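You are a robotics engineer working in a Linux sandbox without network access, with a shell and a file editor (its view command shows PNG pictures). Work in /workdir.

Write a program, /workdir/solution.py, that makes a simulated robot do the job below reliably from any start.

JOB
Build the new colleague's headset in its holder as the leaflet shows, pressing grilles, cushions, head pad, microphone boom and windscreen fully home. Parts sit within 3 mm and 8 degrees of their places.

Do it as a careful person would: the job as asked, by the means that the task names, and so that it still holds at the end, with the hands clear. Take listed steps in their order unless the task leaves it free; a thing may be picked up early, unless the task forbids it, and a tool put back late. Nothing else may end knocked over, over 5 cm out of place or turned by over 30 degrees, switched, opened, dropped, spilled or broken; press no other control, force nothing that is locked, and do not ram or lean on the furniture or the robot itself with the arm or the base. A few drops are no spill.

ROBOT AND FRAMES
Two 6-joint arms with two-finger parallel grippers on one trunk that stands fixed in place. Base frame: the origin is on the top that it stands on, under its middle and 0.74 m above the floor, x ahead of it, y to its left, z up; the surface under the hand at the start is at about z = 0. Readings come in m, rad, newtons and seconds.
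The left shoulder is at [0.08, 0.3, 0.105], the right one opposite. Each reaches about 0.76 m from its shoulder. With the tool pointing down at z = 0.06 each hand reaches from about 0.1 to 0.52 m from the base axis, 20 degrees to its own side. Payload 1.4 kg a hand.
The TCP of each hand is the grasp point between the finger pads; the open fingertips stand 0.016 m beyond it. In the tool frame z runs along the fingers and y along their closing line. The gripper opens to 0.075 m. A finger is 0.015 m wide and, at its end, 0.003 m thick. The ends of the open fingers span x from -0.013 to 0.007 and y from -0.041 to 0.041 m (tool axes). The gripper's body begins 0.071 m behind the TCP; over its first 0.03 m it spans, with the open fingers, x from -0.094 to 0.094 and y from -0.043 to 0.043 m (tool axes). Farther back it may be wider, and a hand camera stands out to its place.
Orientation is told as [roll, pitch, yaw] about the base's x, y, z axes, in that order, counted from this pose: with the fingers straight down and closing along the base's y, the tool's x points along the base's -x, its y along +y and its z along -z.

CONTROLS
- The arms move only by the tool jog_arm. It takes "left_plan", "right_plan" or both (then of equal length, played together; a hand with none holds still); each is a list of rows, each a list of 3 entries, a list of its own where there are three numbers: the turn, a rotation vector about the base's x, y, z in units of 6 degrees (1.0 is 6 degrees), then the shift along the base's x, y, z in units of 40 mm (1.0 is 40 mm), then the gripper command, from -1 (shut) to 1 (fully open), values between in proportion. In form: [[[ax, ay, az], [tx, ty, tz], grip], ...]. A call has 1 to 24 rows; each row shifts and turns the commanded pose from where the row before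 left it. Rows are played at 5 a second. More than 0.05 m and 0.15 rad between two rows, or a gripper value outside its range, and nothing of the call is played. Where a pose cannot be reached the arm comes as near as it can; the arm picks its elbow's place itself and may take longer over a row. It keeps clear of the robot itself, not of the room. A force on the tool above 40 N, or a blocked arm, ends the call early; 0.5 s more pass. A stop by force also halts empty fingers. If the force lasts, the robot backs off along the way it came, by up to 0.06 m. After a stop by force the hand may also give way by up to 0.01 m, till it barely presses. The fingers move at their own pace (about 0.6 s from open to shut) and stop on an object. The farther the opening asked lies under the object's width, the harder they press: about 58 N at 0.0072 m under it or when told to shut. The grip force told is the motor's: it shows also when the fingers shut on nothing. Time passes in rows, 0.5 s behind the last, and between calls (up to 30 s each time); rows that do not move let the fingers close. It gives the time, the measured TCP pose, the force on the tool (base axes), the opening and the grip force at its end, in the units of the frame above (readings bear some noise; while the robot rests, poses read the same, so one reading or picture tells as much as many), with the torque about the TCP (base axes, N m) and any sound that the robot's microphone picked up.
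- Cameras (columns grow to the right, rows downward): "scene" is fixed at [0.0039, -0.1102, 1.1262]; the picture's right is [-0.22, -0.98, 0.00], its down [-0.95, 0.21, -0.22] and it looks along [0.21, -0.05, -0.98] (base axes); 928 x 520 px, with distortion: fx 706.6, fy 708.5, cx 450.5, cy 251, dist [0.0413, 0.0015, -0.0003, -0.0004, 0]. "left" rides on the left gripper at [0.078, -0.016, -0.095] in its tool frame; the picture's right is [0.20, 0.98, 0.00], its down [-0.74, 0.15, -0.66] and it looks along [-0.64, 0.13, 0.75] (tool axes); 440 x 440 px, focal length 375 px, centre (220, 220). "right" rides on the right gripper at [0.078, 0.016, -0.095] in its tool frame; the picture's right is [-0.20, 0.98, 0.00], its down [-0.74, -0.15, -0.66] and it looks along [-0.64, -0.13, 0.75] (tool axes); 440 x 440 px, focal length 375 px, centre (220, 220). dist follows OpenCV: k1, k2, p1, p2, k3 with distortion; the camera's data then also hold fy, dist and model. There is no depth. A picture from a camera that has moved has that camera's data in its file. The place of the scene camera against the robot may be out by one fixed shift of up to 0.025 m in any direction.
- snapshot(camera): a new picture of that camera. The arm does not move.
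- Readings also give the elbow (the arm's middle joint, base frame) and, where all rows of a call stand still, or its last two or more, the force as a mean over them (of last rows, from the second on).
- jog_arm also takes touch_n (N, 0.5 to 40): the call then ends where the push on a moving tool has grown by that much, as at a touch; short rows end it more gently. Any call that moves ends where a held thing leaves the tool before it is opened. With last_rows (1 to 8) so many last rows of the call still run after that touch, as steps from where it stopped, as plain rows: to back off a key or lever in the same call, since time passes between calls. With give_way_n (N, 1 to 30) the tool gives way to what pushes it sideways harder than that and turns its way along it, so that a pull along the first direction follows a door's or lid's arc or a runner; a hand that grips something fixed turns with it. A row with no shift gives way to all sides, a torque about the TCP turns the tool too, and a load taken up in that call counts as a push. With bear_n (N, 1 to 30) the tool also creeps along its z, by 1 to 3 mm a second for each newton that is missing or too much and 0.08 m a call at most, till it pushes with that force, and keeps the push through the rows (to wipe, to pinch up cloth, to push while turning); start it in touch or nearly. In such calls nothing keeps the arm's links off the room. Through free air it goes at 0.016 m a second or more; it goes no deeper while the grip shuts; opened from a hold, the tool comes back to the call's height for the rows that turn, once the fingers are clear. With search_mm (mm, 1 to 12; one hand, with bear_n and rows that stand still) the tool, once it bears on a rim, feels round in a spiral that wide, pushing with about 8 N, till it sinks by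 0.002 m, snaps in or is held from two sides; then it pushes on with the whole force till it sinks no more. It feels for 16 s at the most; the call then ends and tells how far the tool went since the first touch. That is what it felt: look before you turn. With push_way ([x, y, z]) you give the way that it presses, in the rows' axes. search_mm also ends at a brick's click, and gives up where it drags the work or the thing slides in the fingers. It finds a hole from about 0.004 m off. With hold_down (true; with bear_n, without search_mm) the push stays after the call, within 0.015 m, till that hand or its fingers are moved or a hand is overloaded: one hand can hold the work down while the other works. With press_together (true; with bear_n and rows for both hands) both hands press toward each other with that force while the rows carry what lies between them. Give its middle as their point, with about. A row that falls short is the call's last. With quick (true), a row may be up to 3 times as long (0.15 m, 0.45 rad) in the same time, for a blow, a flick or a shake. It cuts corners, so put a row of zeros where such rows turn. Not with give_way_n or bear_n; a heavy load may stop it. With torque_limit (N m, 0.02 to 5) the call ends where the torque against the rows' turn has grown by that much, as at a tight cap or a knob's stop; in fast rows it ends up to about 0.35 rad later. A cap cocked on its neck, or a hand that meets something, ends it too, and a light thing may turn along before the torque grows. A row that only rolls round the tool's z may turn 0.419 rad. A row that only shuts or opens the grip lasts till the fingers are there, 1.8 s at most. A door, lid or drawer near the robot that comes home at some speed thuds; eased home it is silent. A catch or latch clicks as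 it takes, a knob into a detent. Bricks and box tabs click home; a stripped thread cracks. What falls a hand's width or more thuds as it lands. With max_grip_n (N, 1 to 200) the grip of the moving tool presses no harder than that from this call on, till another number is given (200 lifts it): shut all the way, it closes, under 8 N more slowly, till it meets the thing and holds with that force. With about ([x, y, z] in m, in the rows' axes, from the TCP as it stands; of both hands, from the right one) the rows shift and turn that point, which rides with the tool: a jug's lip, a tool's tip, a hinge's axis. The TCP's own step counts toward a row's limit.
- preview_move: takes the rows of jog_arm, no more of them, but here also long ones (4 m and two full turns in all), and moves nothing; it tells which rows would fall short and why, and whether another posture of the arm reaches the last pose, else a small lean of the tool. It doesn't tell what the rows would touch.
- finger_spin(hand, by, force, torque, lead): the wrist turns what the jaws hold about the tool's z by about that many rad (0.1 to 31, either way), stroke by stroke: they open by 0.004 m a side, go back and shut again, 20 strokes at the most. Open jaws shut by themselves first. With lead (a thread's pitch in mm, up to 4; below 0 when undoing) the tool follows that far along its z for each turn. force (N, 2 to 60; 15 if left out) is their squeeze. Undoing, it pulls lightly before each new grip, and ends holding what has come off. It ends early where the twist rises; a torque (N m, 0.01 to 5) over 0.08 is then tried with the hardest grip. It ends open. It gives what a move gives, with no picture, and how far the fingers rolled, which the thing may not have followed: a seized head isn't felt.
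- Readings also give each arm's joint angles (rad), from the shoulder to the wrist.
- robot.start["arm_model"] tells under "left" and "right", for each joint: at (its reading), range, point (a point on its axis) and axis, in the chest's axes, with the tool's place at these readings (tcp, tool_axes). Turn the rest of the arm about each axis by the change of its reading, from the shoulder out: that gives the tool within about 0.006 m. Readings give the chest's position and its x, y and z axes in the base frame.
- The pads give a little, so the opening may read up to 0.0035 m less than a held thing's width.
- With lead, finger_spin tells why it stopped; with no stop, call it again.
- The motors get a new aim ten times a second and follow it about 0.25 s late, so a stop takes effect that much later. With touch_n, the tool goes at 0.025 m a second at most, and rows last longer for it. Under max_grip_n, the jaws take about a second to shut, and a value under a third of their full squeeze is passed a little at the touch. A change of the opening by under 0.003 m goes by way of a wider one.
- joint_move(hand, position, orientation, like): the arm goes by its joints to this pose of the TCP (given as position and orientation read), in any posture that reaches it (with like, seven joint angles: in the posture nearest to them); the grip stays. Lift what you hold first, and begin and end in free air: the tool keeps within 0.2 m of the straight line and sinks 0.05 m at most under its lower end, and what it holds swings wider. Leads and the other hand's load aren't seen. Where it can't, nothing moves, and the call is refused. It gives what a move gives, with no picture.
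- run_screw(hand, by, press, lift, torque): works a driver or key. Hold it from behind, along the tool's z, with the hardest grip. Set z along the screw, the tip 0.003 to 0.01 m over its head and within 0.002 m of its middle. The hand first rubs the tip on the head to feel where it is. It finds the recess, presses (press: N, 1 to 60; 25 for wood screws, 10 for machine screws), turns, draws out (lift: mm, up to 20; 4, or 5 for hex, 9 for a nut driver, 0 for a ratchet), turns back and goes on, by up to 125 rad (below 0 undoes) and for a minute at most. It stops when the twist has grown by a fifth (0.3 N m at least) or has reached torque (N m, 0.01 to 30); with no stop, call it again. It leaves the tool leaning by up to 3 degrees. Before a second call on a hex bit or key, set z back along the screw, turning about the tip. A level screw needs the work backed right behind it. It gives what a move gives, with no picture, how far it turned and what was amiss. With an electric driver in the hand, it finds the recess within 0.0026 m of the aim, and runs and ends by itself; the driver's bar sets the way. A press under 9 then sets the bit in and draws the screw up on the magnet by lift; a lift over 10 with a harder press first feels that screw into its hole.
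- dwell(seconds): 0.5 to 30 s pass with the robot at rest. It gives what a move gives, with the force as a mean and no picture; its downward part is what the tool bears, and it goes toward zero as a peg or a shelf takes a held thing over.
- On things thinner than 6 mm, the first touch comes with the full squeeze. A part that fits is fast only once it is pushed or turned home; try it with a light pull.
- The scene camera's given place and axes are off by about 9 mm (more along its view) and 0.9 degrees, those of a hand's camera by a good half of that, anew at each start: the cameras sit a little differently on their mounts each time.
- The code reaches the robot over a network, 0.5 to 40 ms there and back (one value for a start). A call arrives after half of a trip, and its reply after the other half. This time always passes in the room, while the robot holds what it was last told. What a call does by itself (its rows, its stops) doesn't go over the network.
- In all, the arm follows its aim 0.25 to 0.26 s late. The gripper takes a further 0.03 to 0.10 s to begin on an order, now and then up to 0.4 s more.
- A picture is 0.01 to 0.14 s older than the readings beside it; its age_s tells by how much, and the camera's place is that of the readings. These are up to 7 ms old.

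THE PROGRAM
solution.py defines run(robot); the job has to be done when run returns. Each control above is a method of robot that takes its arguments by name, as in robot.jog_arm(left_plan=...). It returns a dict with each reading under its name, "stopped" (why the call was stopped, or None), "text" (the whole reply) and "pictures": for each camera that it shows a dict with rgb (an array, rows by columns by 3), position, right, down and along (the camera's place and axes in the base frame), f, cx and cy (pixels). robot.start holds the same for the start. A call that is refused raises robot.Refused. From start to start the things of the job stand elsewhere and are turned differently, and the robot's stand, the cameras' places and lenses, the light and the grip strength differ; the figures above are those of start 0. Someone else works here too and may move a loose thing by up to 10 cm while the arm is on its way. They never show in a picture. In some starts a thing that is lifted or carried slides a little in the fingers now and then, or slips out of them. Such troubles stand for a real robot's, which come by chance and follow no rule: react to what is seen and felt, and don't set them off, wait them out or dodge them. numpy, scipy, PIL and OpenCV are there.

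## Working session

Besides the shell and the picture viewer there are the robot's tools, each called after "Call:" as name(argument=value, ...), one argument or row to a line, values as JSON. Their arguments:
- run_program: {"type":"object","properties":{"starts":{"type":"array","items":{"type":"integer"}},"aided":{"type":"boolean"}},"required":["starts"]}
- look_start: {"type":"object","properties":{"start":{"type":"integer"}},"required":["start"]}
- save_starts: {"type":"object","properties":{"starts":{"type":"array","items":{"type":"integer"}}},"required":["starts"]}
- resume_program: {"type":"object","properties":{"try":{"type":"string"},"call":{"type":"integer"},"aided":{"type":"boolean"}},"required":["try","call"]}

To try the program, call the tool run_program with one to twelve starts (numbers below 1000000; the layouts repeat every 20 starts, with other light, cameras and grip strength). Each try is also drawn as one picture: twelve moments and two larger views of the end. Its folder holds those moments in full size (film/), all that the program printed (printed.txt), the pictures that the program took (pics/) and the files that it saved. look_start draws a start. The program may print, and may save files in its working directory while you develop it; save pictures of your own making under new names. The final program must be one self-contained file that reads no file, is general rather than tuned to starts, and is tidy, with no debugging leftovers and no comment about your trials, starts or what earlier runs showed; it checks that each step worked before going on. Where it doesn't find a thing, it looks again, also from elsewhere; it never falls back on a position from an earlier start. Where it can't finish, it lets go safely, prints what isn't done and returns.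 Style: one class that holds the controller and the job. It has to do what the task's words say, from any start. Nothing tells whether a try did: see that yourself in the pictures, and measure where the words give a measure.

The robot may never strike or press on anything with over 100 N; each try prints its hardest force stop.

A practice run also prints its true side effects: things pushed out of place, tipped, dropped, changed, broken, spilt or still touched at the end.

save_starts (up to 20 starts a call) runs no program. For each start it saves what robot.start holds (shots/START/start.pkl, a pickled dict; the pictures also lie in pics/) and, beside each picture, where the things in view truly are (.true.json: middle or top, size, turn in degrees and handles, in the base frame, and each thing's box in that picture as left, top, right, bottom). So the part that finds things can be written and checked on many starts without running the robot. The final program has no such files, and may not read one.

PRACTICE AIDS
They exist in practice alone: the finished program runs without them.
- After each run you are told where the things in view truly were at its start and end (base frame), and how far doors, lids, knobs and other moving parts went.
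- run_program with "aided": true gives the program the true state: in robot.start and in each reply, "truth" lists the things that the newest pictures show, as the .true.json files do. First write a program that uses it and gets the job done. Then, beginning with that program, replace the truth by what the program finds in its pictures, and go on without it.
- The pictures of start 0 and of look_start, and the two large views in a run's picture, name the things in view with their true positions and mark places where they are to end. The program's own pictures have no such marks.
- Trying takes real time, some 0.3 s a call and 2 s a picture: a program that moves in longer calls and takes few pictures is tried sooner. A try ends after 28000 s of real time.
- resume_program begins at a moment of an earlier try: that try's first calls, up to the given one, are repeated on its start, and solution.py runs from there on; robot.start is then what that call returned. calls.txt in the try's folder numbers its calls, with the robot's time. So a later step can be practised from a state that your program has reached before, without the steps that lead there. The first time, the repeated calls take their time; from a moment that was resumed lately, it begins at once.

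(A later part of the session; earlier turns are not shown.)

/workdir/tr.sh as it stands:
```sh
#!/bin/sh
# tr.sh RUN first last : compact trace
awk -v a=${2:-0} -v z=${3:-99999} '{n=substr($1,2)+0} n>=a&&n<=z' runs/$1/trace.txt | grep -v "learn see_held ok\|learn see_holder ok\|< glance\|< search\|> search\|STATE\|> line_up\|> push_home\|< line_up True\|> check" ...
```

Call:
run_program(
  starts=[52,53,54,55,56,57,58,59,65,63,69,72],
)

```text
start 52: the program ran to its end; ended at 702 s after 605 calls; force stops 0; side effects: none; picture: runs/046_start52/film.png
truly, at the start (base frame, m): radio board middle [0.136, -0.11, 0.006], turned 172.0 degrees; headset battery middle [0.254, -0.339, 0.006], turned 32.0 degrees; speaker middle [0.247, 0.148, 0.006], turned 19.0 degrees; speaker middle [0.401, -0.434, 0.006], turned 97.0 degrees; speaker grille middle [0.131, 0.007, 0.005], turned -69.0 degrees; ear cushion middle [0.24, 0.253, 0.013], turned 7.0 degrees; speaker grille middle [0.067, -0.498, 0.005], turned -116.0 degrees; ear cushion middle [0.291, -0.616, 0.013], turned -164.0 degrees; head pad middle [0.205, -0.4, 0.012], turned -58.0 degrees; microphone boom middle [0.466, 0.106, 0.006], turned 2.0 degrees; foam windscreen middle [0.443, -0.597, 0.011], turned -26.0 degrees; headset frame middle [0.334, -0.2, 0.041], turned -90.0 degrees; leaflet middle [0.577, -0.204, 0.133], turned -88.0 degrees
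truly, at the end (base frame, m): ear cushion middle [0.28, -0.25, 0.057], turned 45.0 degrees; speaker grille middle [0.281, -0.15, 0.055], turned -60.0 degrees; ear cushion middle [0.281, -0.15, 0.057], turned -177.0 degrees; head pad middle [0.428, -0.201, 0.044], turned -91.0 degrees; microphone boom middle [0.184, -0.15, 0.037], turned -90.0 degrees; foam windscreen middle [0.123, -0.151, 0.037], turned -90.0 degrees; headset frame middle [0.335, -0.2, 0.041], turned -90.0 degrees
cpu 52

start 53: the program ran to its end; ended at 788 s after 652 calls; force stops 0; side effects: none; picture: runs/046_start53/film.png
truly, at the start (base frame, m): radio board middle [0.123, 0.167, 0.006], turned 170.0 degrees; headset battery middle [0.29, -0.277, 0.006], turned 115.0 degrees; speaker middle [0.232, -0.185, 0.006], turned -106.0 degrees; speaker middle [0.49, -0.293, 0.006], turned -8.0 degrees; speaker grille middle [0.104, -0.091, 0.005], turned 126.0 degrees; ear cushion middle [0.261, 0.023, 0.013], turned -79.0 degrees; speaker grille middle [0.379, -0.416, 0.005], turned -8.0 degrees; ear cushion middle [0.52, -0.556, 0.013], turned -25.0 degrees; head pad middle [0.552, -0.432, 0.012], turned 134.0 degrees; microphone boom middle [0.086, 0.09, 0.006], turned 58.0 degrees; foam windscreen middle [0.676, -0.285, 0.011], turned 84.0 degrees; headset frame middle [0.378, -0.117, 0.041], turned -45.0 degrees; leaflet middle [0.489, 0.102, 0.133], turned -45.0 degrees
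truly, at the end (base frame, m): speaker grille middle [0.305, -0.119, 0.055], turned 144.0 degrees; ear cushion middle [0.305, -0.119, 0.057], turned -101.0 degrees; ear cushion middle [0.375, -0.191, 0.057], turned 111.0 degrees; head pad middle [0.445, -0.052, 0.044], turned -46.0 degrees; microphone boom middle [0.235, -0.187, 0.037], turned -42.0 degrees; foam windscreen middle [0.191, -0.23, 0.038], turned -46.0 degrees; headset frame middle [0.379, -0.117, 0.041], turned -46.0 degrees
cpu 68

start 54: the program ran to its end; ended at 1505 s after 1199 calls; force stops 0; side effects: none; picture: runs/046_start54/film.png
truly, at the start (base frame, m): radio board middle [0.117, 0.016, 0.006], turned 38.0 degrees; headset battery middle [0.176, -0.152, 0.006], turned -87.0 degrees; speaker middle [0.088, -0.053, 0.006], turned 51.0 degrees; speaker grille middle [0.233, 0.213, 0.005], turned 12.0 degrees; ear cushion middle [0.164, 0.133, 0.013], turned 56.0 degrees; speaker grille middle [0.425, -0.243, 0.005], turned 60.0 degrees; ear cushion middle [0.482, -0.155, 0.013], turned 180.0 degrees; head pad middle [0.134, -0.124, 0.012], turned -148.0 degrees; microphone boom middle [0.058, 0.132, 0.006], turned 56.0 degrees; foam windscreen middle [0.536, -0.381, 0.011], turned 82.0 degrees; headset frame middle [0.307, -0.046, 0.041], turned -45.0 degrees; leaflet middle [0.536, 0.066, 0.133], turned -47.0 degrees
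truly, at the end (base frame, m): ear cushion middle [0.305, -0.12, 0.057], turned 78.0 degrees; speaker grille middle [0.305, -0.12, 0.055], turned 105.0 degrees; ear cushion middle [0.234, -0.049, 0.057], turned -104.0 degrees; head pad middle [0.374, 0.02, 0.044], turned -45.0 degrees; microphone boom middle [0.165, -0.118, 0.036], turned -45.0 degrees; foam windscreen middle [0.123, -0.162, 0.035], turned -46.0 degrees
cpu 215

start 55: the program ran to its end; ended at 1010 s after 620 calls; force stops 0; side effects: none; picture: runs/046_start55/film.png
truly, at the start (base frame, m): radio board middle [0.423, -0.006, 0.006], turned 64.0 degrees; headset battery middle [0.209, -0.384, 0.006], turned 75.0 degrees; speaker middle [0.264, -0.027, 0.006], turned -60.0 degrees; speaker middle [0.261, -0.481, 0.006], turned 149.0 degrees; speaker grille middle [0.168, -0.008, 0.005], turned -71.0 degrees; ear cushion middle [0.469, 0.169, 0.013], turned 4.0 degrees; speaker grille middle [0.328, -0.688, 0.005], turned -48.0 degrees; ear cushion middle [0.394, -0.451, 0.013], turned -56.0 degrees; head pad middle [0.318, -0.566, 0.012], turned -120.0 degrees; microphone boom middle [0.344, 0.11, 0.006], turned 25.0 degrees; foam windscreen middle [0.457, -0.575, 0.011], turned -27.0 degrees; headset frame middle [0.334, -0.2, 0.041], turned -90.0 degrees
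truly, at the end (base frame, m): speaker middle [0.281, -0.25, 0.052], turned 91.0 degrees; speaker grille middle [0.281, -0.15, 0.056], turned -175.0 degrees; ear cushion middle [0.469, 0.169, 0.013], turned 4.0 degrees; speaker grille middle [0.328, -0.688, 0.005], turned -48.0 degrees; ear cushion middle [0.394, -0.451, 0.013], turned -56.0 degrees; head pad middle [0.318, -0.566, 0.012], turned -120.0 degrees; microphone boom middle [0.344, 0.11, 0.006], turned 25.0 degrees; foam windscreen middle [0.457, -0.575, 0.011], turned -27.0 degrees; headset frame middle [0.335, -0.2, 0.041], turned -90.0 degrees
Stopped: no grille was found within reach. Not mounted: grille, cushion, cushion, head pad, microphone boom, windscreen
cpu 131

start 56: the program ran to its end; ended at 725 s after 565 calls; force stops 0; side effects: none; picture: runs/046_start56/film.png
truly, at the start (base frame, m): radio board middle [0.158, -0.244, 0.006], turned -88.0 degrees; headset battery middle [0.2, -0.293, 0.006], turned -145.0 degrees; speaker middle [0.289, 0.229, 0.006], turned -23.0 degrees; speaker middle [0.03, -0.471, 0.006], turned 110.0 degrees; speaker grille middle [0.214, 0.165, 0.005], turned 19.0 degrees; ear cushion middle [0.162, -0.037, 0.013], turned -17.0 degrees; speaker grille middle [0.268, -0.427, 0.005], turned 15.0 degrees; ear cushion middle [0.133, -0.619, 0.013], turned 46.0 degrees; head pad middle [0.462, -0.517, 0.012], turned -18.0 degrees; microphone boom middle [0.256, 0.035, 0.006], turned 32.0 degrees; foam windscreen middle [0.403, -0.455, 0.011], turned 9.0 degrees
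truly, at the end (base frame, m): speaker grille middle [0.281, -0.25, 0.055], turned 70.0 degrees; ear cushion middle [0.281, -0.25, 0.057], turned -6.0 degrees; speaker grille middle [0.281, -0.15, 0.055], turned 40.0 degrees; ear cushion middle [0.281, -0.15, 0.057], turned 55.0 degrees; head pad middle [0.429, -0.2, 0.044], turned -91.0 degrees; microphone boom middle [0.184, -0.149, 0.036], turned -91.0 degrees; foam windscreen middle [0.123, -0.149, 0.036], turned -91.0 degrees; headset frame middle [0.335, -0.2, 0.041], turned -90.0 degrees
cpu 58

start 57: the program ran to its end; ended at 871 s after 677 calls; force stops 0; side effects: none; picture: runs/046_start57/film.png
truly, at the start (base frame, m): radio board middle [0.299, 0.155, 0.006], turned 4.0 degrees; headset battery middle [0.302, -0.228, 0.006], turned 123.0 degrees; speaker middle [0.167, -0.093, 0.006], turned 106.0 degrees; speaker middle [0.564, -0.213, 0.006], turned 143.0 degrees; speaker grille middle [0.233, 0.184, 0.005], turned 78.0 degrees; ear cushion middle [0.252, 0.077, 0.013], turned 29.0 degrees; speaker grille middle [0.457, -0.317, 0.005], turned -86.0 degrees; ear cushion middle [0.772, -0.278, 0.013], turned 35.0 degrees; microphone boom middle [0.17, 0.011, 0.006], turned 45.0 degrees; foam windscreen middle [0.66, -0.424, 0.011], turned 37.0 degrees; headset frame middle [0.378, -0.117, 0.041], turned -45.0 degrees; leaflet middle [0.558, 0.063, 0.133], turned -45.0 degrees
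truly, at the end (base frame, m): speaker grille middle [0.305, -0.119, 0.055], turned 125.0 degrees; ear cushion middle [0.305, -0.119, 0.057], turned 65.0 degrees; speaker grille middle [0.376, -0.19, 0.055], turned -45.0 degrees; ear cushion middle [0.376, -0.19, 0.057], turned 99.0 degrees; head pad middle [0.445, -0.05, 0.044], turned -45.0 degrees; microphone boom middle [0.236, -0.188, 0.038], turned -45.0 degrees; foam windscreen middle [0.193, -0.231, 0.038], turned -45.0 degrees; headset frame middle [0.379, -0.116, 0.041], turned -45.0 degrees
cpu 76

start 58: the program ran to its end; ended at 699 s after 625 calls; force stops 0; side effects: none; picture: runs/046_start58/film.png
truly, at the start (base frame, m): radio board middle [0.353, 0.016, 0.006], turned 128.0 degrees; headset battery middle [0.255, -0.457, 0.006], turned -43.0 degrees; speaker middle [0.42, 0.016, 0.006], turned 30.0 degrees; speaker middle [0.183, -0.363, 0.006], turned -168.0 degrees; speaker grille middle [0.133, 0.118, 0.005], turned -68.0 degrees; ear cushion middle [0.329, 0.268, 0.013], turned 176.0 degrees; speaker grille middle [0.074, -0.479, 0.005], turned 174.0 degrees; ear cushion middle [0.288, -0.648, 0.013], turned 18.0 degrees; head pad middle [0.209, -0.533, 0.012], turned -113.0 degrees; microphone boom middle [0.255, -0.001, 0.006], turned 0.0 degrees; foam windscreen middle [0.424, -0.605, 0.011], turned 10.0 degrees; headset frame middle [0.334, -0.2, 0.041], turned -90.0 degrees
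truly, at the end (base frame, m): speaker grille middle [0.281, -0.25, 0.055], turned -50.0 degrees; ear cushion middle [0.281, -0.25, 0.057], turned 122.0 degrees; speaker grille middle [0.281, -0.15, 0.055], turned -170.0 degrees; ear cushion middle [0.281, -0.15, 0.057], turned -14.0 degrees; head pad middle [0.429, -0.2, 0.044], turned -90.0 degrees; microphone boom middle [0.184, -0.149, 0.036], turned -91.0 degrees; foam windscreen middle [0.122, -0.149, 0.035], turned -91.0 degrees; headset frame middle [0.335, -0.2, 0.041], turned -90.0 degrees
cpu 51

start 59: the program ran to its end; ended at 685 s after 598 calls; force stops 0; side effects: none; picture: runs/046_start59/film.png
truly, at the start (base frame, m): radio board middle [0.146, 0.231, 0.006], turned -84.0 degrees; headset battery middle [0.268, -0.46, 0.006], turned 116.0 degrees; speaker middle [0.27, 0.141, 0.006], turned 167.0 degrees; speaker middle [0.498, -0.605, 0.006], turned 105.0 degrees; speaker grille middle [0.061, -0.16, 0.005], turned -114.0 degrees; ear cushion middle [0.237, -0.023, 0.013], turned 179.0 degrees; speaker grille middle [0.226, -0.599, 0.005], turned -33.0 degrees; ear cushion middle [0.124, -0.503, 0.013], turned 43.0 degrees; head pad middle [0.267, -0.392, 0.012], turned 7.0 degrees; microphone boom middle [0.388, 0.092, 0.006], turned -3.0 degrees; foam windscreen middle [0.357, -0.466, 0.011], turned 1.0 degrees; headset frame middle [0.284, -0.2, 0.041], turned -90.0 degrees
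truly, at the end (base frame, m): speaker grille middle [0.231, -0.25, 0.055], turned -90.0 degrees; ear cushion middle [0.231, -0.15, 0.057], turned -170.0 degrees; speaker grille middle [0.231, -0.15, 0.055], turned -30.0 degrees; ear cushion middle [0.231, -0.25, 0.057], turned 34.0 degrees; microphone boom middle [0.134, -0.149, 0.037], turned -91.0 degrees; headset frame middle [0.285, -0.2, 0.041], turned -90.0 degrees
cpu 61

start 65: the program ran to its end; ended at 855 s after 730 calls; force stops 0; side effects: none; picture: runs/046_start65/film.png
truly, at the start (base frame, m): radio board middle [0.762, 0.395, 0.006], turned -150.0 degrees; headset battery middle [0.132, 0.162, 0.006], turned 72.0 degrees; speaker middle [0.787, 0.318, 0.006], turned -172.0 degrees; speaker middle [0.179, 0.138, 0.006], turned 33.0 degrees; speaker grille middle [0.232, 0.226, 0.005], turned 148.0 degrees; ear cushion middle [0.433, 0.346, 0.013], turned 69.0 degrees; speaker grille middle [0.194, 0.043, 0.005], turned 152.0 degrees; ear cushion middle [-0.026, -0.135, 0.013], turned -147.0 degrees; head pad middle [0.164, -0.054, 0.012], turned 165.0 degrees; microphone boom middle [0.604, 0.237, 0.006], turned -37.0 degrees; foam windscreen middle [0.161, -0.229, 0.011], turned -70.0 degrees; headset frame middle [0.378, 0.117, 0.041], turned -135.0 degrees; leaflet middle [0.558, -0.063, 0.133], turned -135.0 degrees
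truly, at the end (base frame, m): speaker grille middle [0.304, 0.12, 0.055], turned -175.0 degrees; ear cushion middle [0.376, 0.19, 0.057], turned 32.0 degrees; speaker grille middle [0.376, 0.19, 0.055], turned -165.0 degrees; ear cushion middle [0.304, 0.12, 0.057], turned 157.0 degrees; head pad middle [0.443, 0.05, 0.044], turned -136.0 degrees; microphone boom middle [0.307, 0.259, 0.037], turned -135.0 degrees; foam windscreen middle [0.264, 0.303, 0.036], turned -136.0 degrees; headset frame middle [0.378, 0.116, 0.041], turned -136.0 degrees
cpu 79

start 63: the program ran to its end; ended at 780 s after 658 calls; force stops 0; side effects: none; picture: runs/046_start63/film.png
truly, at the start (base frame, m): radio board middle [0.293, 0.061, 0.006], turned 81.0 degrees; headset battery middle [0.22, -0.308, 0.006], turned -114.0 degrees; speaker middle [0.624, -0.327, 0.006], turned 98.0 degrees; speaker grille middle [0.225, -0.212, 0.005], turned -178.0 degrees; ear cushion middle [0.287, 0.214, 0.013], turned -88.0 degrees; speaker grille middle [0.274, -0.344, 0.005], turned -103.0 degrees; ear cushion middle [0.566, -0.244, 0.013], turned -96.0 degrees; head pad middle [0.462, -0.276, 0.012], turned -79.0 degrees; microphone boom middle [0.099, 0.11, 0.006], turned 72.0 degrees; foam windscreen middle [0.719, -0.221, 0.011], turned 6.0 degrees; headset frame middle [0.378, -0.117, 0.041], turned -45.0 degrees; leaflet middle [0.565, 0.043, 0.133], turned -44.0 degrees
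truly, at the end (base frame, m): speaker grille middle [0.375, -0.19, 0.055], turned 115.0 degrees; ear cushion middle [0.375, -0.19, 0.057], turned -134.0 degrees; speaker grille middle [0.305, -0.119, 0.055], turned -115.0 degrees; ear cushion middle [0.305, -0.119, 0.057], turned -3.0 degrees; head pad middle [0.445, -0.051, 0.044], turned -46.0 degrees; microphone boom middle [0.236, -0.188, 0.038], turned -45.0 degrees; foam windscreen middle [0.193, -0.232, 0.038], turned 134.0 degrees; headset frame middle [0.379, -0.117, 0.041], turned -45.0 degrees
cpu 63

start 69: the program ran to its end; ended at 808 s after 685 calls; force stops 1, the hardest at 40 N; side effects: none; picture: runs/046_start69/film.png
truly, at the start (base frame, m): radio board middle [0.394, 0.318, 0.006], turned -1.0 degrees; headset battery middle [0.036, 0.097, 0.006], turned 94.0 degrees; speaker middle [0.44, 0.486, 0.006], turned -149.0 degrees; speaker middle [0.246, -0.111, 0.006], turned 146.0 degrees; speaker grille middle [0.622, 0.554, 0.005], turned -89.0 degrees; ear cushion middle [0.552, 0.162, 0.013], turned 119.0 degrees; speaker grille middle [0.298, -0.226, 0.005], turned 33.0 degrees; ear cushion middle [0.144, 0.059, 0.013], turned 180.0 degrees; head pad middle [0.167, 0.213, 0.012], turned -159.0 degrees; microphone boom middle [0.578, 0.388, 0.006], turned -63.0 degrees; foam windscreen middle [0.188, -0.06, 0.011], turned -6.0 degrees; leaflet middle [0.558, -0.063, 0.133], turned -135.0 degrees; headset frame middle [0.378, 0.117, 0.041], turned -135.0 degrees
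truly, at the end (base frame, m): speaker grille middle [0.305, 0.12, 0.055], turned 154.0 degrees; ear cushion middle [0.376, 0.19, 0.057], turned 63.0 degrees; speaker grille middle [0.376, 0.19, 0.055], turned 65.0 degrees; ear cushion middle [0.305, 0.12, 0.057], turned -145.0 degrees; head pad middle [0.444, 0.05, 0.044], turned -135.0 degrees; microphone boom middle [0.306, 0.259, 0.037], turned -135.0 degrees; foam windscreen middle [0.263, 0.302, 0.036], turned -135.0 degrees; headset frame middle [0.378, 0.116, 0.041], turned -135.0 degrees
cpu 68

start 72: the program ran to its end; ended at 777 s after 649 calls; force stops 0; side effects: none; picture: runs/046_start72/film.png
truly, at the start (base frame, m): headset battery middle [0.254, -0.339, 0.006], turned 32.0 degrees; speaker middle [0.401, -0.434, 0.006], turned 97.0 degrees; speaker grille middle [0.131, 0.007, 0.005], turned -69.0 degrees; ear cushion middle [0.24, 0.253, 0.013], turned 7.0 degrees; speaker grille middle [0.067, -0.498, 0.005], turned -116.0 degrees; ear cushion middle [0.291, -0.616, 0.013], turned -164.0 degrees; head pad middle [0.205, -0.4, 0.012], turned -58.0 degrees; microphone boom middle [0.466, 0.106, 0.006], turned 2.0 degrees; foam windscreen middle [0.443, -0.597, 0.011], turned -26.0 degrees; headset frame middle [0.334, -0.2, 0.041], turned -90.0 degrees; leaflet middle [0.577, -0.204, 0.133], turned -88.0 degrees
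truly, at the end (base frame, m): speaker grille middle [0.28, -0.15, 0.055], turned -120.0 degrees; ear cushion middle [0.28, -0.15, 0.057], turned -153.0 degrees; head pad middle [0.428, -0.198, 0.044], turned -90.0 degrees; microphone boom middle [0.182, -0.152, 0.037], turned -89.0 degrees; headset frame middle [0.335, -0.199, 0.041], turned -89.0 degrees
cpu 69
```

```bash
cd /workdir; for s in 52 53 54 55 56 57 58 59 65 63 69 72; do echo "== $s snaps $(grep -c 'HEARD.*snap' runs/046_start$s/trace.txt) glances $(grep -c '> glance' runs/046_start$s/trace.txt) pickF $(grep -c '< pick False' runs/046_start$s/trace.txt) drags $(grep -c '> drag' runs/046_start$s/trace.txt)"; grep -E "DROP|BACK False|CHECK False|PLAY CUT|< (mount|calibrate) False|> (poke|salvage)|HEARD.*(pop|thud)" runs/046_start$s/trace.txt | sed 's/  */ /g; s/hand out of reach, approached as far as the arm can//' | cut -c1-110; done; ./tr.sh 046_start55 250 700 | grep -v "learn\|press\|work" | cut -c1-200 | tail -20
```

```text
== 52 snaps 7 glances 10 pickF 0 drags 1
[407] > poke cushion
[601] CHECK False windscreen 0.28 [-2.9 -4.6 0. ]
== 53 snaps 7 glances 9 pickF 0 drags 1
[495] < mount False
== 54 snaps 7 glances 14 pickF 21 drags 4
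[513] PLAY CUT None [('right ', 'row 1 (row 1: joint 4 at its end (1 is at the shoulder); short by 0.01 m and 
[514] PLAY CUT None [('right ', 'row 1 (row 1: joint 4 at its end (1 is at the shoulder); short by 0.004 m and
[515] PLAY CUT None [('right ', 'row 1 (row 1: joint 4 at its end (1 is at the shoulder); short by 0.004 m and
[632] PLAY CUT None [('left ', "row 9 (row 9: the arm would meet the robot's body; short by 0.01 m and 0.0 rad
[837] < mount False
[871] PLAY CUT None [('right ', "row 20 (row 20: the arm would meet the robot's body; short by 0.003 m and 0.0
[871] < mount False
[900] PLAY CUT None [('right ', "row 11 (row 11: the arm would meet the robot's body; short by 0.006 m and 0.0
[900] < mount False
[931] PLAY CUT None [('right ', "row 3 (row 3: the arm would meet the robot's body; short by 0.004 m and 0.0 r
[931] < mount False
[964] PLAY CUT None [('right ', "row 2 (row 2: the arm would meet the robot's body; short by 0.007 m and 0.0 r
[964] < mount False
[1023] PLAY CUT None [('right ', "row 14 (row 14: the arm would meet the robot's body; short by 0.005 m and 0.
[1023] < mount False
[1052] PLAY CUT None [('right ', "row 10 (row 10: the arm would meet the robot's body; short by 0.007 m and 0.
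[1052] < mount False
[1093] < mount False
== 55 snaps 1 glances 79 pickF 0 drags 0
[452] HEARD pop
== 56 snaps 7 glances 12 pickF 1 drags 2
== 57 snaps 7 glances 16 pickF 1 drags 3
== 58 snaps 7 glances 6 pickF 0 drags 0
[46] < mount False
== 59 snaps 7 glances 10 pickF 1 drags 1
[275] PLAY CUT None [('right ', "row 3 (row 3: the arm would meet the robot's body; short by 0.005 m and 0.087
== 65 snaps 7 glances 11 pickF 1 drags 4
[454] PLAY CUT None [('right ', "row 3 (row 3: the arm would meet the robot's body; short by 0.005 m and 0.017
== 63 snaps 7 glances 14 pickF 0 drags 2
[303] > poke grille
== 69 snaps 7 glances 14 pickF 4 drags 3
[517] < mount False
[587] PLAY CUT stopped in row 5 (left hand): the force on the tool passed its limit at 40 N (the readings are 
== 72 snaps 7 glances 11 pickF 2 drags 0
[259] HEARD snap
[259] < push_home True
[263] BACK True stayed 0.24 came 0.15 moved 7.4 w 58.1
[265] CHECK True grille 0.62 [0.2 0.1 0. ]
[265] < mount True
[265] < carry_out None
[265] > carry_out grille
glance [265]
[265] > calibrate left
[281] < calibrate True
glance [284] [288] [297] [301] [308] [314] [317] [320] [327] [332] [336] [341] [348] [351] [356] [362] [365] [370] [373] [379] [384] [389] [393] [400] [406] [414] [420] [424] [429] [434] [437] [445] [
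[452] HEARD pop
glance [453] [456] [463] [469] [473] [477] [480] [483] [488] [491] [494] [502] [505] [511] [516] [520] [523] [528] [532] [535] [541] [545] [551] [557] [562] [565] [569] [572] [575] [581] [585] [589] [
```

View /workdir/runs/046_start55/film.png

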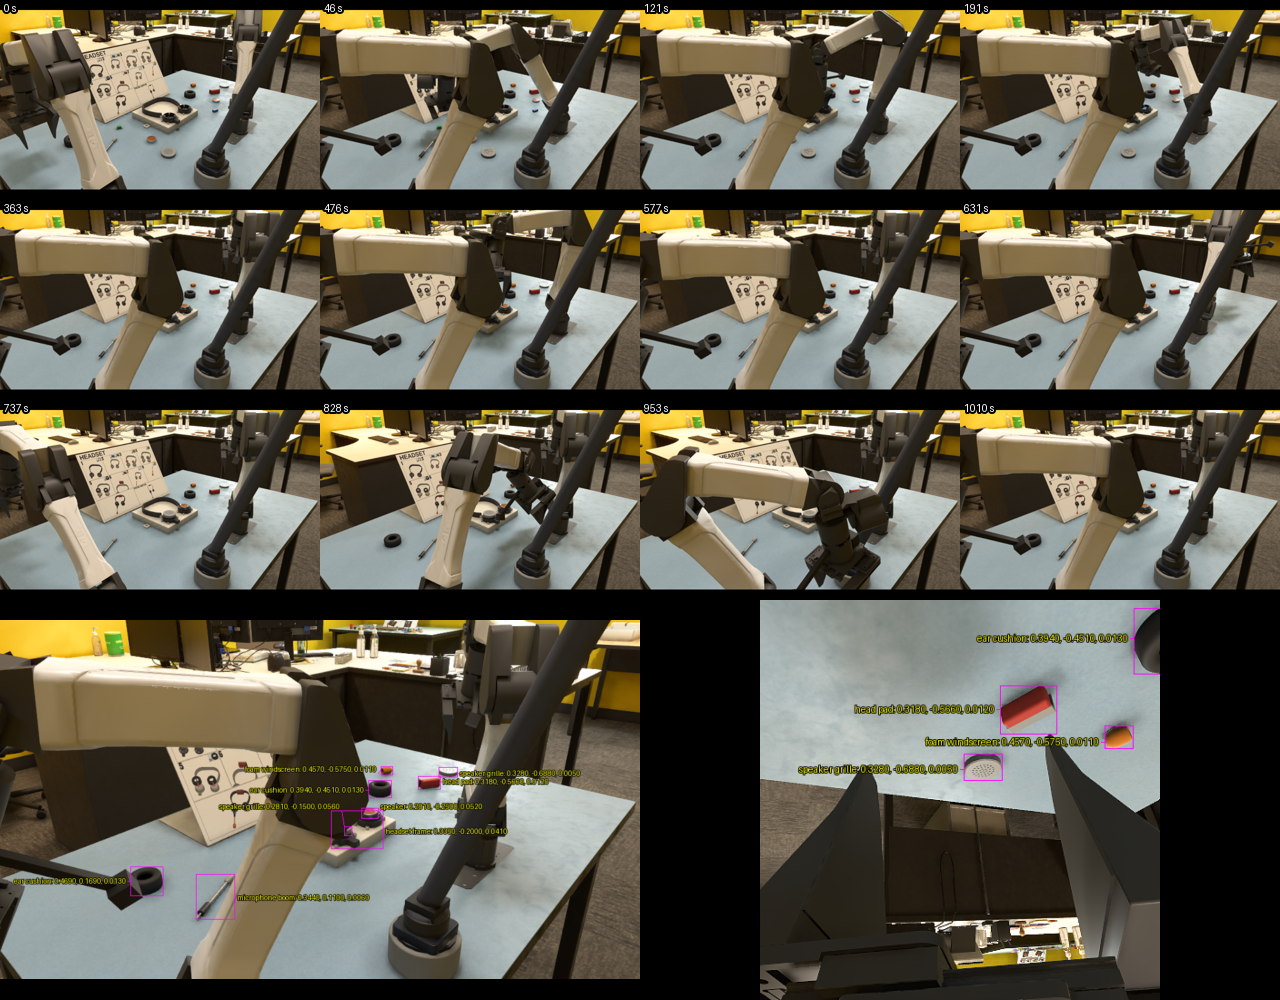

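```bash
cd /workdir && ls && wc -l src/*.py
```

```text
__pycache__
aims.py
atlib.py
ba.py
ba0.py
ba_band.py
ba_boom.py
ba_views.py
calls.py
collect.py
detgal.py
dettest.py
dev.py
devrun.py
devview.py
dt2.py
dt3.py
ed.py
exp.py
explib.py
feas.py
finger.pkl
fitfinger.py
fitholder.py
fitparts.py
gal.py
gr.py
headset.py
headset033.py
headset034.py
headset035.py
headset039.py
headset044.py
holder.pkl
inject.py
kin.py
lastpics.py
loc.py
locshow.py
mk.sh
mkstate.py
parts.pkl
pics
pics.py
poses0.pkl
prev.py
rawpics.py
reachmap.py
rectv.py
refit.py
reloc.py
rep.py
replay.py
rs.sh
runs
shim.py
shots
show.py
slides.py
solution.py
src
src_ctx10
src_ctx4
src_ctx5
src_ctx6
src_ctx7
src_ctx8
start0
surveys.py
survtest.py
svlib.py
t.py
tools.py
toss.py
tosslib.py
tr.sh
v
vis.py
zoom.py
   126 src/1_geometry.py
   325 src/2_shapes.py
   343 src/3_pictures.py
   378 src/4_control.py
   222 src/5_seeing.py
   438 src/6_handling.py
   211 src/7_building.py
     4 src/9_run.py
  2047 total
```

```bash
cd /workdir && cat src/5_seeing.py
```

```text
    # ------------------------------------------------------------ seeing

    def picture(self, camera):
        reply = self.robot.snapshot(camera=camera)
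        self.listen(reply)
        return view_of(reply["pictures"][camera])

    def overview(self, view=None):
        """A picture of the whole table, with the arms blanked out."""
        view = view or self.picture("scene")
        if self.scene_eye is not None:
            view.camera = self.holder() @ self.scene_eye
        view.hidden = self.arms_in(view)
        return view

    def look(self, arm):
        """A picture from a hand, with its own fingers blanked out."""
        view = self.picture(arm.name)
        self.blank_fingers(arm, view)
        return view

    def blank_fingers(self, arm, view):
        view.camera = self.camera(arm, self.x)
        view.hidden = grown(paint(view, finger_shape(self.width(arm)), inverse(self.eye(arm, self.x))), 3)

    def outlooks(self, arm, point, span, yaws=np.radians(ANY_TURN[::2]), floor=0.04):
        """Tool poses from which the camera sees a point, and their cost: low for a steep, free view from span away."""
        R = (spun(2, yaws)[:, None] @ spun(1, np.radians([20, 0, -20, -40, -60])) @ DOWN).reshape(-1, 1, 4, 4)
        spans, ray = span * np.array([0.8, 1, 1.3, 1.7, 2.2]), np.array([0, -0.17, 0.985])
        T = (pose(point) @ R @ pose(-carry(arm.eye, np.outer(spans, ray)))).reshape(-1, 4, 4)
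        cameras, solids = T @ arm.eye, self.solids()
        sight = np.linspace(cameras[:, :3, 3], point, 12, axis=1)[:, :-2]
        links, radii = link_balls(forward(arm.model, self.solve(arm, T)[0]).points)
        own = np.linalg.norm(sight[:, :, None] - links[:, None, :8], axis=-1) - radii[:8]
        others = np.linalg.norm(sight[:, :, None] - self.other(arm).parked[0], axis=-1) - self.other(arm).parked[1]
        covered = np.min([own.min(2), others.min(2), gaps(solids, sight)], 0).min(1) < 0.003
        cost = self.rate(arm, T, OPEN, solids, floor, self.load(arm)) + 3 * (1 + cameras[:, 2, :3] @ ray) + 3 * covered
        cost += 2 * abs(np.log(distance(cameras, pose(point)) / span)) + 0.1 * self.effort(arm, T)
        return T, cost + self.random.uniform(0, 0.2, len(T))

    def look_from(self, arm, poses, cost):
        """A picture from the cheapest of these tool poses that the arm gets to, or None."""
        for best in cost.argsort()[:4]:
            if np.isfinite(cost[best]) and self.travel(arm, poses[best]):
                return self.look(arm)

    def arms_in(self, view, arm=None):
        """Where a picture shows the arms. arm is the one whose camera took it."""
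        mask = np.zeros(view.hidden.shape, np.uint8)
        for other in self.arms:
            q = self.joints(other)
            centres, radii = arm_balls(other.model, other.side, q + self.bend(other, q, self.x))
            for centre, radius in list(zip(carry(inverse(view.camera), centres), radii))[:7 if other is arm else None]:
                if centre[2] > 0.06:
                    u, v = np.clip(pixels(view, centre), -3000, 3000)
                    cv2.circle(mask, (int(u), int(v)), int(0.8 * radius * view.f[0] / centre[2]), 1, -1)
        return mask > 0

    def blank_known(self, view, arm=None):
        """The view with the robot, the holder and the leaflet blanked out too. The arms' foot plates count as table."""
        back, masks = inverse(view.camera), dict(colours(view))
        shape = PLATE_SHAPE + self.assembly() + ([] if self.leaflet is None else placed(LEAFLET_SHAPE, self.leaflet))
        known = paint(view, placed(shape, self.holder()) + [piece(lathe([(50, 0), (50, 60)]), None, 1)], back) > 0
        plates = [piece(box(*np.outer(FOOT_PLATE, (-0.5, 0.5))) + a.model.point[0] * (1, 1, 0) / MM, None, 1)
                  for a in self.arms]
        plates = (paint(view, plates, back) > 0) & masks["dark"]
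        masks.update({"table": masks["table"] | plates, "not dark": masks["not dark"] | plates,
                      "dark": masks["dark"] & ~plates})
        hidden = view.hidden | known | (arm is not None and self.arms_in(view, arm))
        return Record(**{**vars(view), "colours": masks, "hidden": hidden})

    def blank_before(self, view, kind, T):
        """The view with those pieces of the headset blanked out that may hide a part at T."""
        H = self.holder()
        T, eye = inverse(H) @ T, (inverse(H) @ view.camera)[:3, 3]
        toward = (eye - T[:3, 3]) * (1, 1, 0)
        foot, nose = carry(T, kind.hull)[:, 2].min(), carry(T, [kind.nose])[0]
        front = [p for p in self.assembly() + CUP_WALLS if p.points[:, 2].max() > foot
                 and (p.points.mean(0) - nose) @ toward > 0.006 * np.linalg.norm(toward)]
        return Record(**{**vars(view), "hidden": view.hidden | grown(paint(view, front, inverse(view.camera) @ H), 4)})

    def assembly(self):
        """The shape of the headset as far as it is built."""
        shape = frame_shape()
        for side in (-1, 1):
            inside = [s for s in self.mounted if np.allclose(s.seat[:2, 3], (0, side * CUP * MM))]
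            shape += cup_shape(side, len(inside) + bool(inside))
            shape += placed(inside[-1].kind.shape, inside[-1].seat, 8) if inside else []
        for s in self.mounted:
            shape += placed(s.kind.shape, s.seat, 8) if s.seat[0, 3] else []
        return shape

    def spot_holder(self, view, cells, yaws):
        """The holder's pose in the camera's frame if a picture shows it, else None."""
        for T, _ in spot(view, HOLDER_MARKS, cells, yaws, 0.05)[:5]:
            width = 0.012 * view.f[0] / distance(view.camera, T)
            doubt = spread((0.02, 0.02, 0.015), (0.04, 0.04, 0.1))
            found = free_fit(view, PLATE_SHAPE + self.assembly(), T, doubt, width)
            if found.support > 0.4 and found.count > 100:
                return found.pose

    def see_holder(self, arm, view):
        """Corrects the estimate by the headset in a hand's picture, looking farther around where it doesn't fit."""
        def seen_as(x):
            return inverse(self.camera(arm, x)) @ self.holder(x)

        shape, slack = self.assembly(), spread((0.0012, 0.0012, 0), (0, 0, 0.01))
        seen = self.learn(view, shape, seen_as, HOLDER, slack, 0.38 if arm.held is None else 0.25)
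        if not seen and arm.held is None:
            around = carry(self.holder(), box(np.arange(0.01, 0.17, 0.005), np.arange(-0.08, 0.08, 0.005), (0,)))
            start = self.spot_holder(view, around, heading(self.holder()) + np.radians(np.arange(-16, 17, 4)))
            seen = start is not None and self.learn(view, shape, seen_as, HOLDER, slack, 0.3, [start])
        elif not seen:
            self.loosen(HOLDER, spread((0.002, 0.002, 0.001), (0, 0, 0.02)))
        view.camera = self.camera(arm, self.x)
        return seen

    def see_fingers(self, arm, view):
        """Finds where the camera sits on the hand by the fingers' outlines, and blanks them out anew."""
        ends = Record(**{**vars(view), "hidden": np.indices(view.hidden.shape)[0] >= 340})
        tips = inverse(self.eye(arm, self.x)) @ pose(box(*[(-0.006, 0, 0.006)] * 3))
        seen = self.learn(ends, finger_shape(self.width(arm)), lambda x: inverse(self.eye(arm, x)),
                          arm.first + MOUNT, 0, 0.35, tips)
        self.blank_fingers(arm, view)
        return seen

    def calibrate(self, arm):
        """Learns an arm's errors from its fingers and from the holder, seen from several sides."""
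        arm.calibrated = True
        radial = np.arctan2(*(self.holder()[:2, 3] - arm.model.point[0, :2])[::-1])
        fingers_seen = holder_seen = 0
        for x, span, roll, arm.grip in CALIBRATION_VIEWS:
            point, yaws = carry(self.holder(), [(x, 0, 0.04)])[0], radial + np.radians([-20, 0, 20]) + roll * DEG
            view = self.look_from(arm, *self.outlooks(arm, point, span, yaws))
            if view is None:
                continue
            fingers_seen += self.see_fingers(arm, view)
            if self.see_holder(arm, view):
                holder_seen += 1
                self.survey(view, arm)
        return fingers_seen >= 1 and holder_seen >= 2

    def see_leaflet(self, view):
        """Finds the leaflet behind the holder, in the holder's frame."""
        H = self.holder()
        yaws = heading(H) + np.radians(np.arange(-15, 16, 3))
        cells = carry(H, box(np.arange(0.17, 0.33, 0.008), np.arange(-0.3, 0.3, 0.01), (0,)))
        places = np.c_[np.repeat(cells, len(yaws), 0), np.tile(yaws, len(cells))]
        fits = [free_fit(view, LEAFLET_SHAPE, T, spread((0.03, 0.03, 0.002), (0.01, 0.02, 0.1)), 10)
                for T, _ in peaks(places, match(view, LEAFLET_MARKS, places, 0.02, 0.85), 0.035)[:8]]
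        best = max(fits, key=lambda f: f.support, default=None)
        if best is not None and best.support > 0.3:
            self.leaflet = inverse(H) @ laid_flat(view, best.pose, 0)

    def survey(self, view, arm=None):
        """Notes the loose parts and the bare table that a picture shows. What a hand's camera shows is
        checked by its outline; what the scene camera shows stays a hint, as do blobs that may be a fallen part."""
        view = self.blank_known(view, arm)
        table = shows(view, "table", TABLE)
        seen = ~np.isnan(table) & (np.linalg.norm(TABLE - view.camera[:3, 3], axis=1) < (0.55 if arm else 1.8))
        self.bare |= seen & (table == 1)
        lower = 0.1 * self.odds if arm else np.where(table == 1, np.minimum(self.odds, 0.1), self.odds)
        self.odds = np.where(seen, lower, self.odds)
        found, fixtures = [], self.solids(parts=False)
        cells = TABLE[seen & (gaps(fixtures, TABLE + 0.008 * UP) > 0.004)]
        for kind in self.wanted():
            for T, score in spot_parts(view, kind, cells, 0.15 if arm else 0.4)[:4]:
                if arm is None:
                    found.append(Record(kind=kind, pose=T, score=score, sure=False))
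                elif (fitted := fit_part(view, kind, T)).score * fitted.shown > 0.2:
                    least = 0.25 if score > 0.9 and kind is STEPS[len(self.mounted)].kind else 0.35
                    found.append(Record(kind=kind, pose=laid_flat(view, fitted.pose, kind.rest), score=fitted.score,
                                        sure=fitted.score > least and fitted.shown > 0.6))
            if kind.name in self.dropped:
                for T, _ in spot_blobs(view, kind, cells):
                    score = 0.3 * np.exp(-distance(T, self.dropped[kind.name]) / 0.15)
                    found.append(Record(kind=kind, pose=T, score=score, sure=False))
        self.loose = [p for p in self.loose if not (shows(view, "table", carry(p.pose, ring(8, 2) * MM)) == 1).all()]
        found, kept = [p for p in found if gaps(fixtures, p.pose[:3, 3] * (1, 1, 0) + 0.012 * UP) > 0.0065], []
        for p in sorted(sorted(found, key=lambda p: -p.score) + self.loose, key=lambda p: not p.sure):
            if not any(distance(p.pose, o.pose) < 0.022 and (o.sure or o.kind is p.kind) for o in kept):
                kept.append(p)
        self.loose = kept

    def wanted(self):
        return [kind for kind in KINDS if any(s.kind is kind for s in STEPS[len(self.mounted):])]

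    def find_holder(self, view):
        """Looks for the holder all over a picture. Gives its pose in the camera's frame, or None."""
        cells = box(np.arange(0.1, 0.65, 0.006), np.arange(-0.5, 0.5, 0.006), (0,))
        seen = self.spot_holder(view, cells, np.radians(np.arange(-90, 91, 5)))
        if seen is not None:
            self.holder_anchor = laid_flat(view, seen, 0)
            self.forget(HOLDER, spread((0.025, 0.025, 0.0002), (0.0005, 0.0005, 0.04)))
        return seen

    def get_bearings(self):
        """Draws the arms back till the holder and the leaflet are found, and calibrates the arm that is to build."""
        scenes, seen = [self.overview(view_of(self.reading["pictures"]["scene"]))], None
        for posture in LOOKOUTS:
            for arm in self.arms:
                q = self.joints(arm)
                self.follow(arm, [q, np.r_[min(q[0] - 0.4, (q[0] + posture[0]) / 2), q[1:]], posture])
            scenes.insert(0, self.overview())
            for scene in scenes:
                seen = self.find_holder(scene) if seen is None else seen
            for arm in self.arms:
                if self.holder_anchor is None:
                    self.find_holder(self.look(arm))
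            for scene in scenes:
                if self.holder_anchor is not None and self.leaflet is None:
                    self.see_leaflet(scene)
            if self.leaflet is not None:
                break
        if self.holder_anchor is None:
            raise RuntimeError("the holder wasn't found")
        self.prepare(self.arms[self.radii(self.holder()[:3, 3]).argmin()])
        self.scene_eye = inverse(self.holder()) @ scenes[0].camera if seen is None else inverse(seen)
        for scene in scenes[::-1]:
            scene.camera = self.holder() @ self.scene_eye
            self.survey(scene)
```

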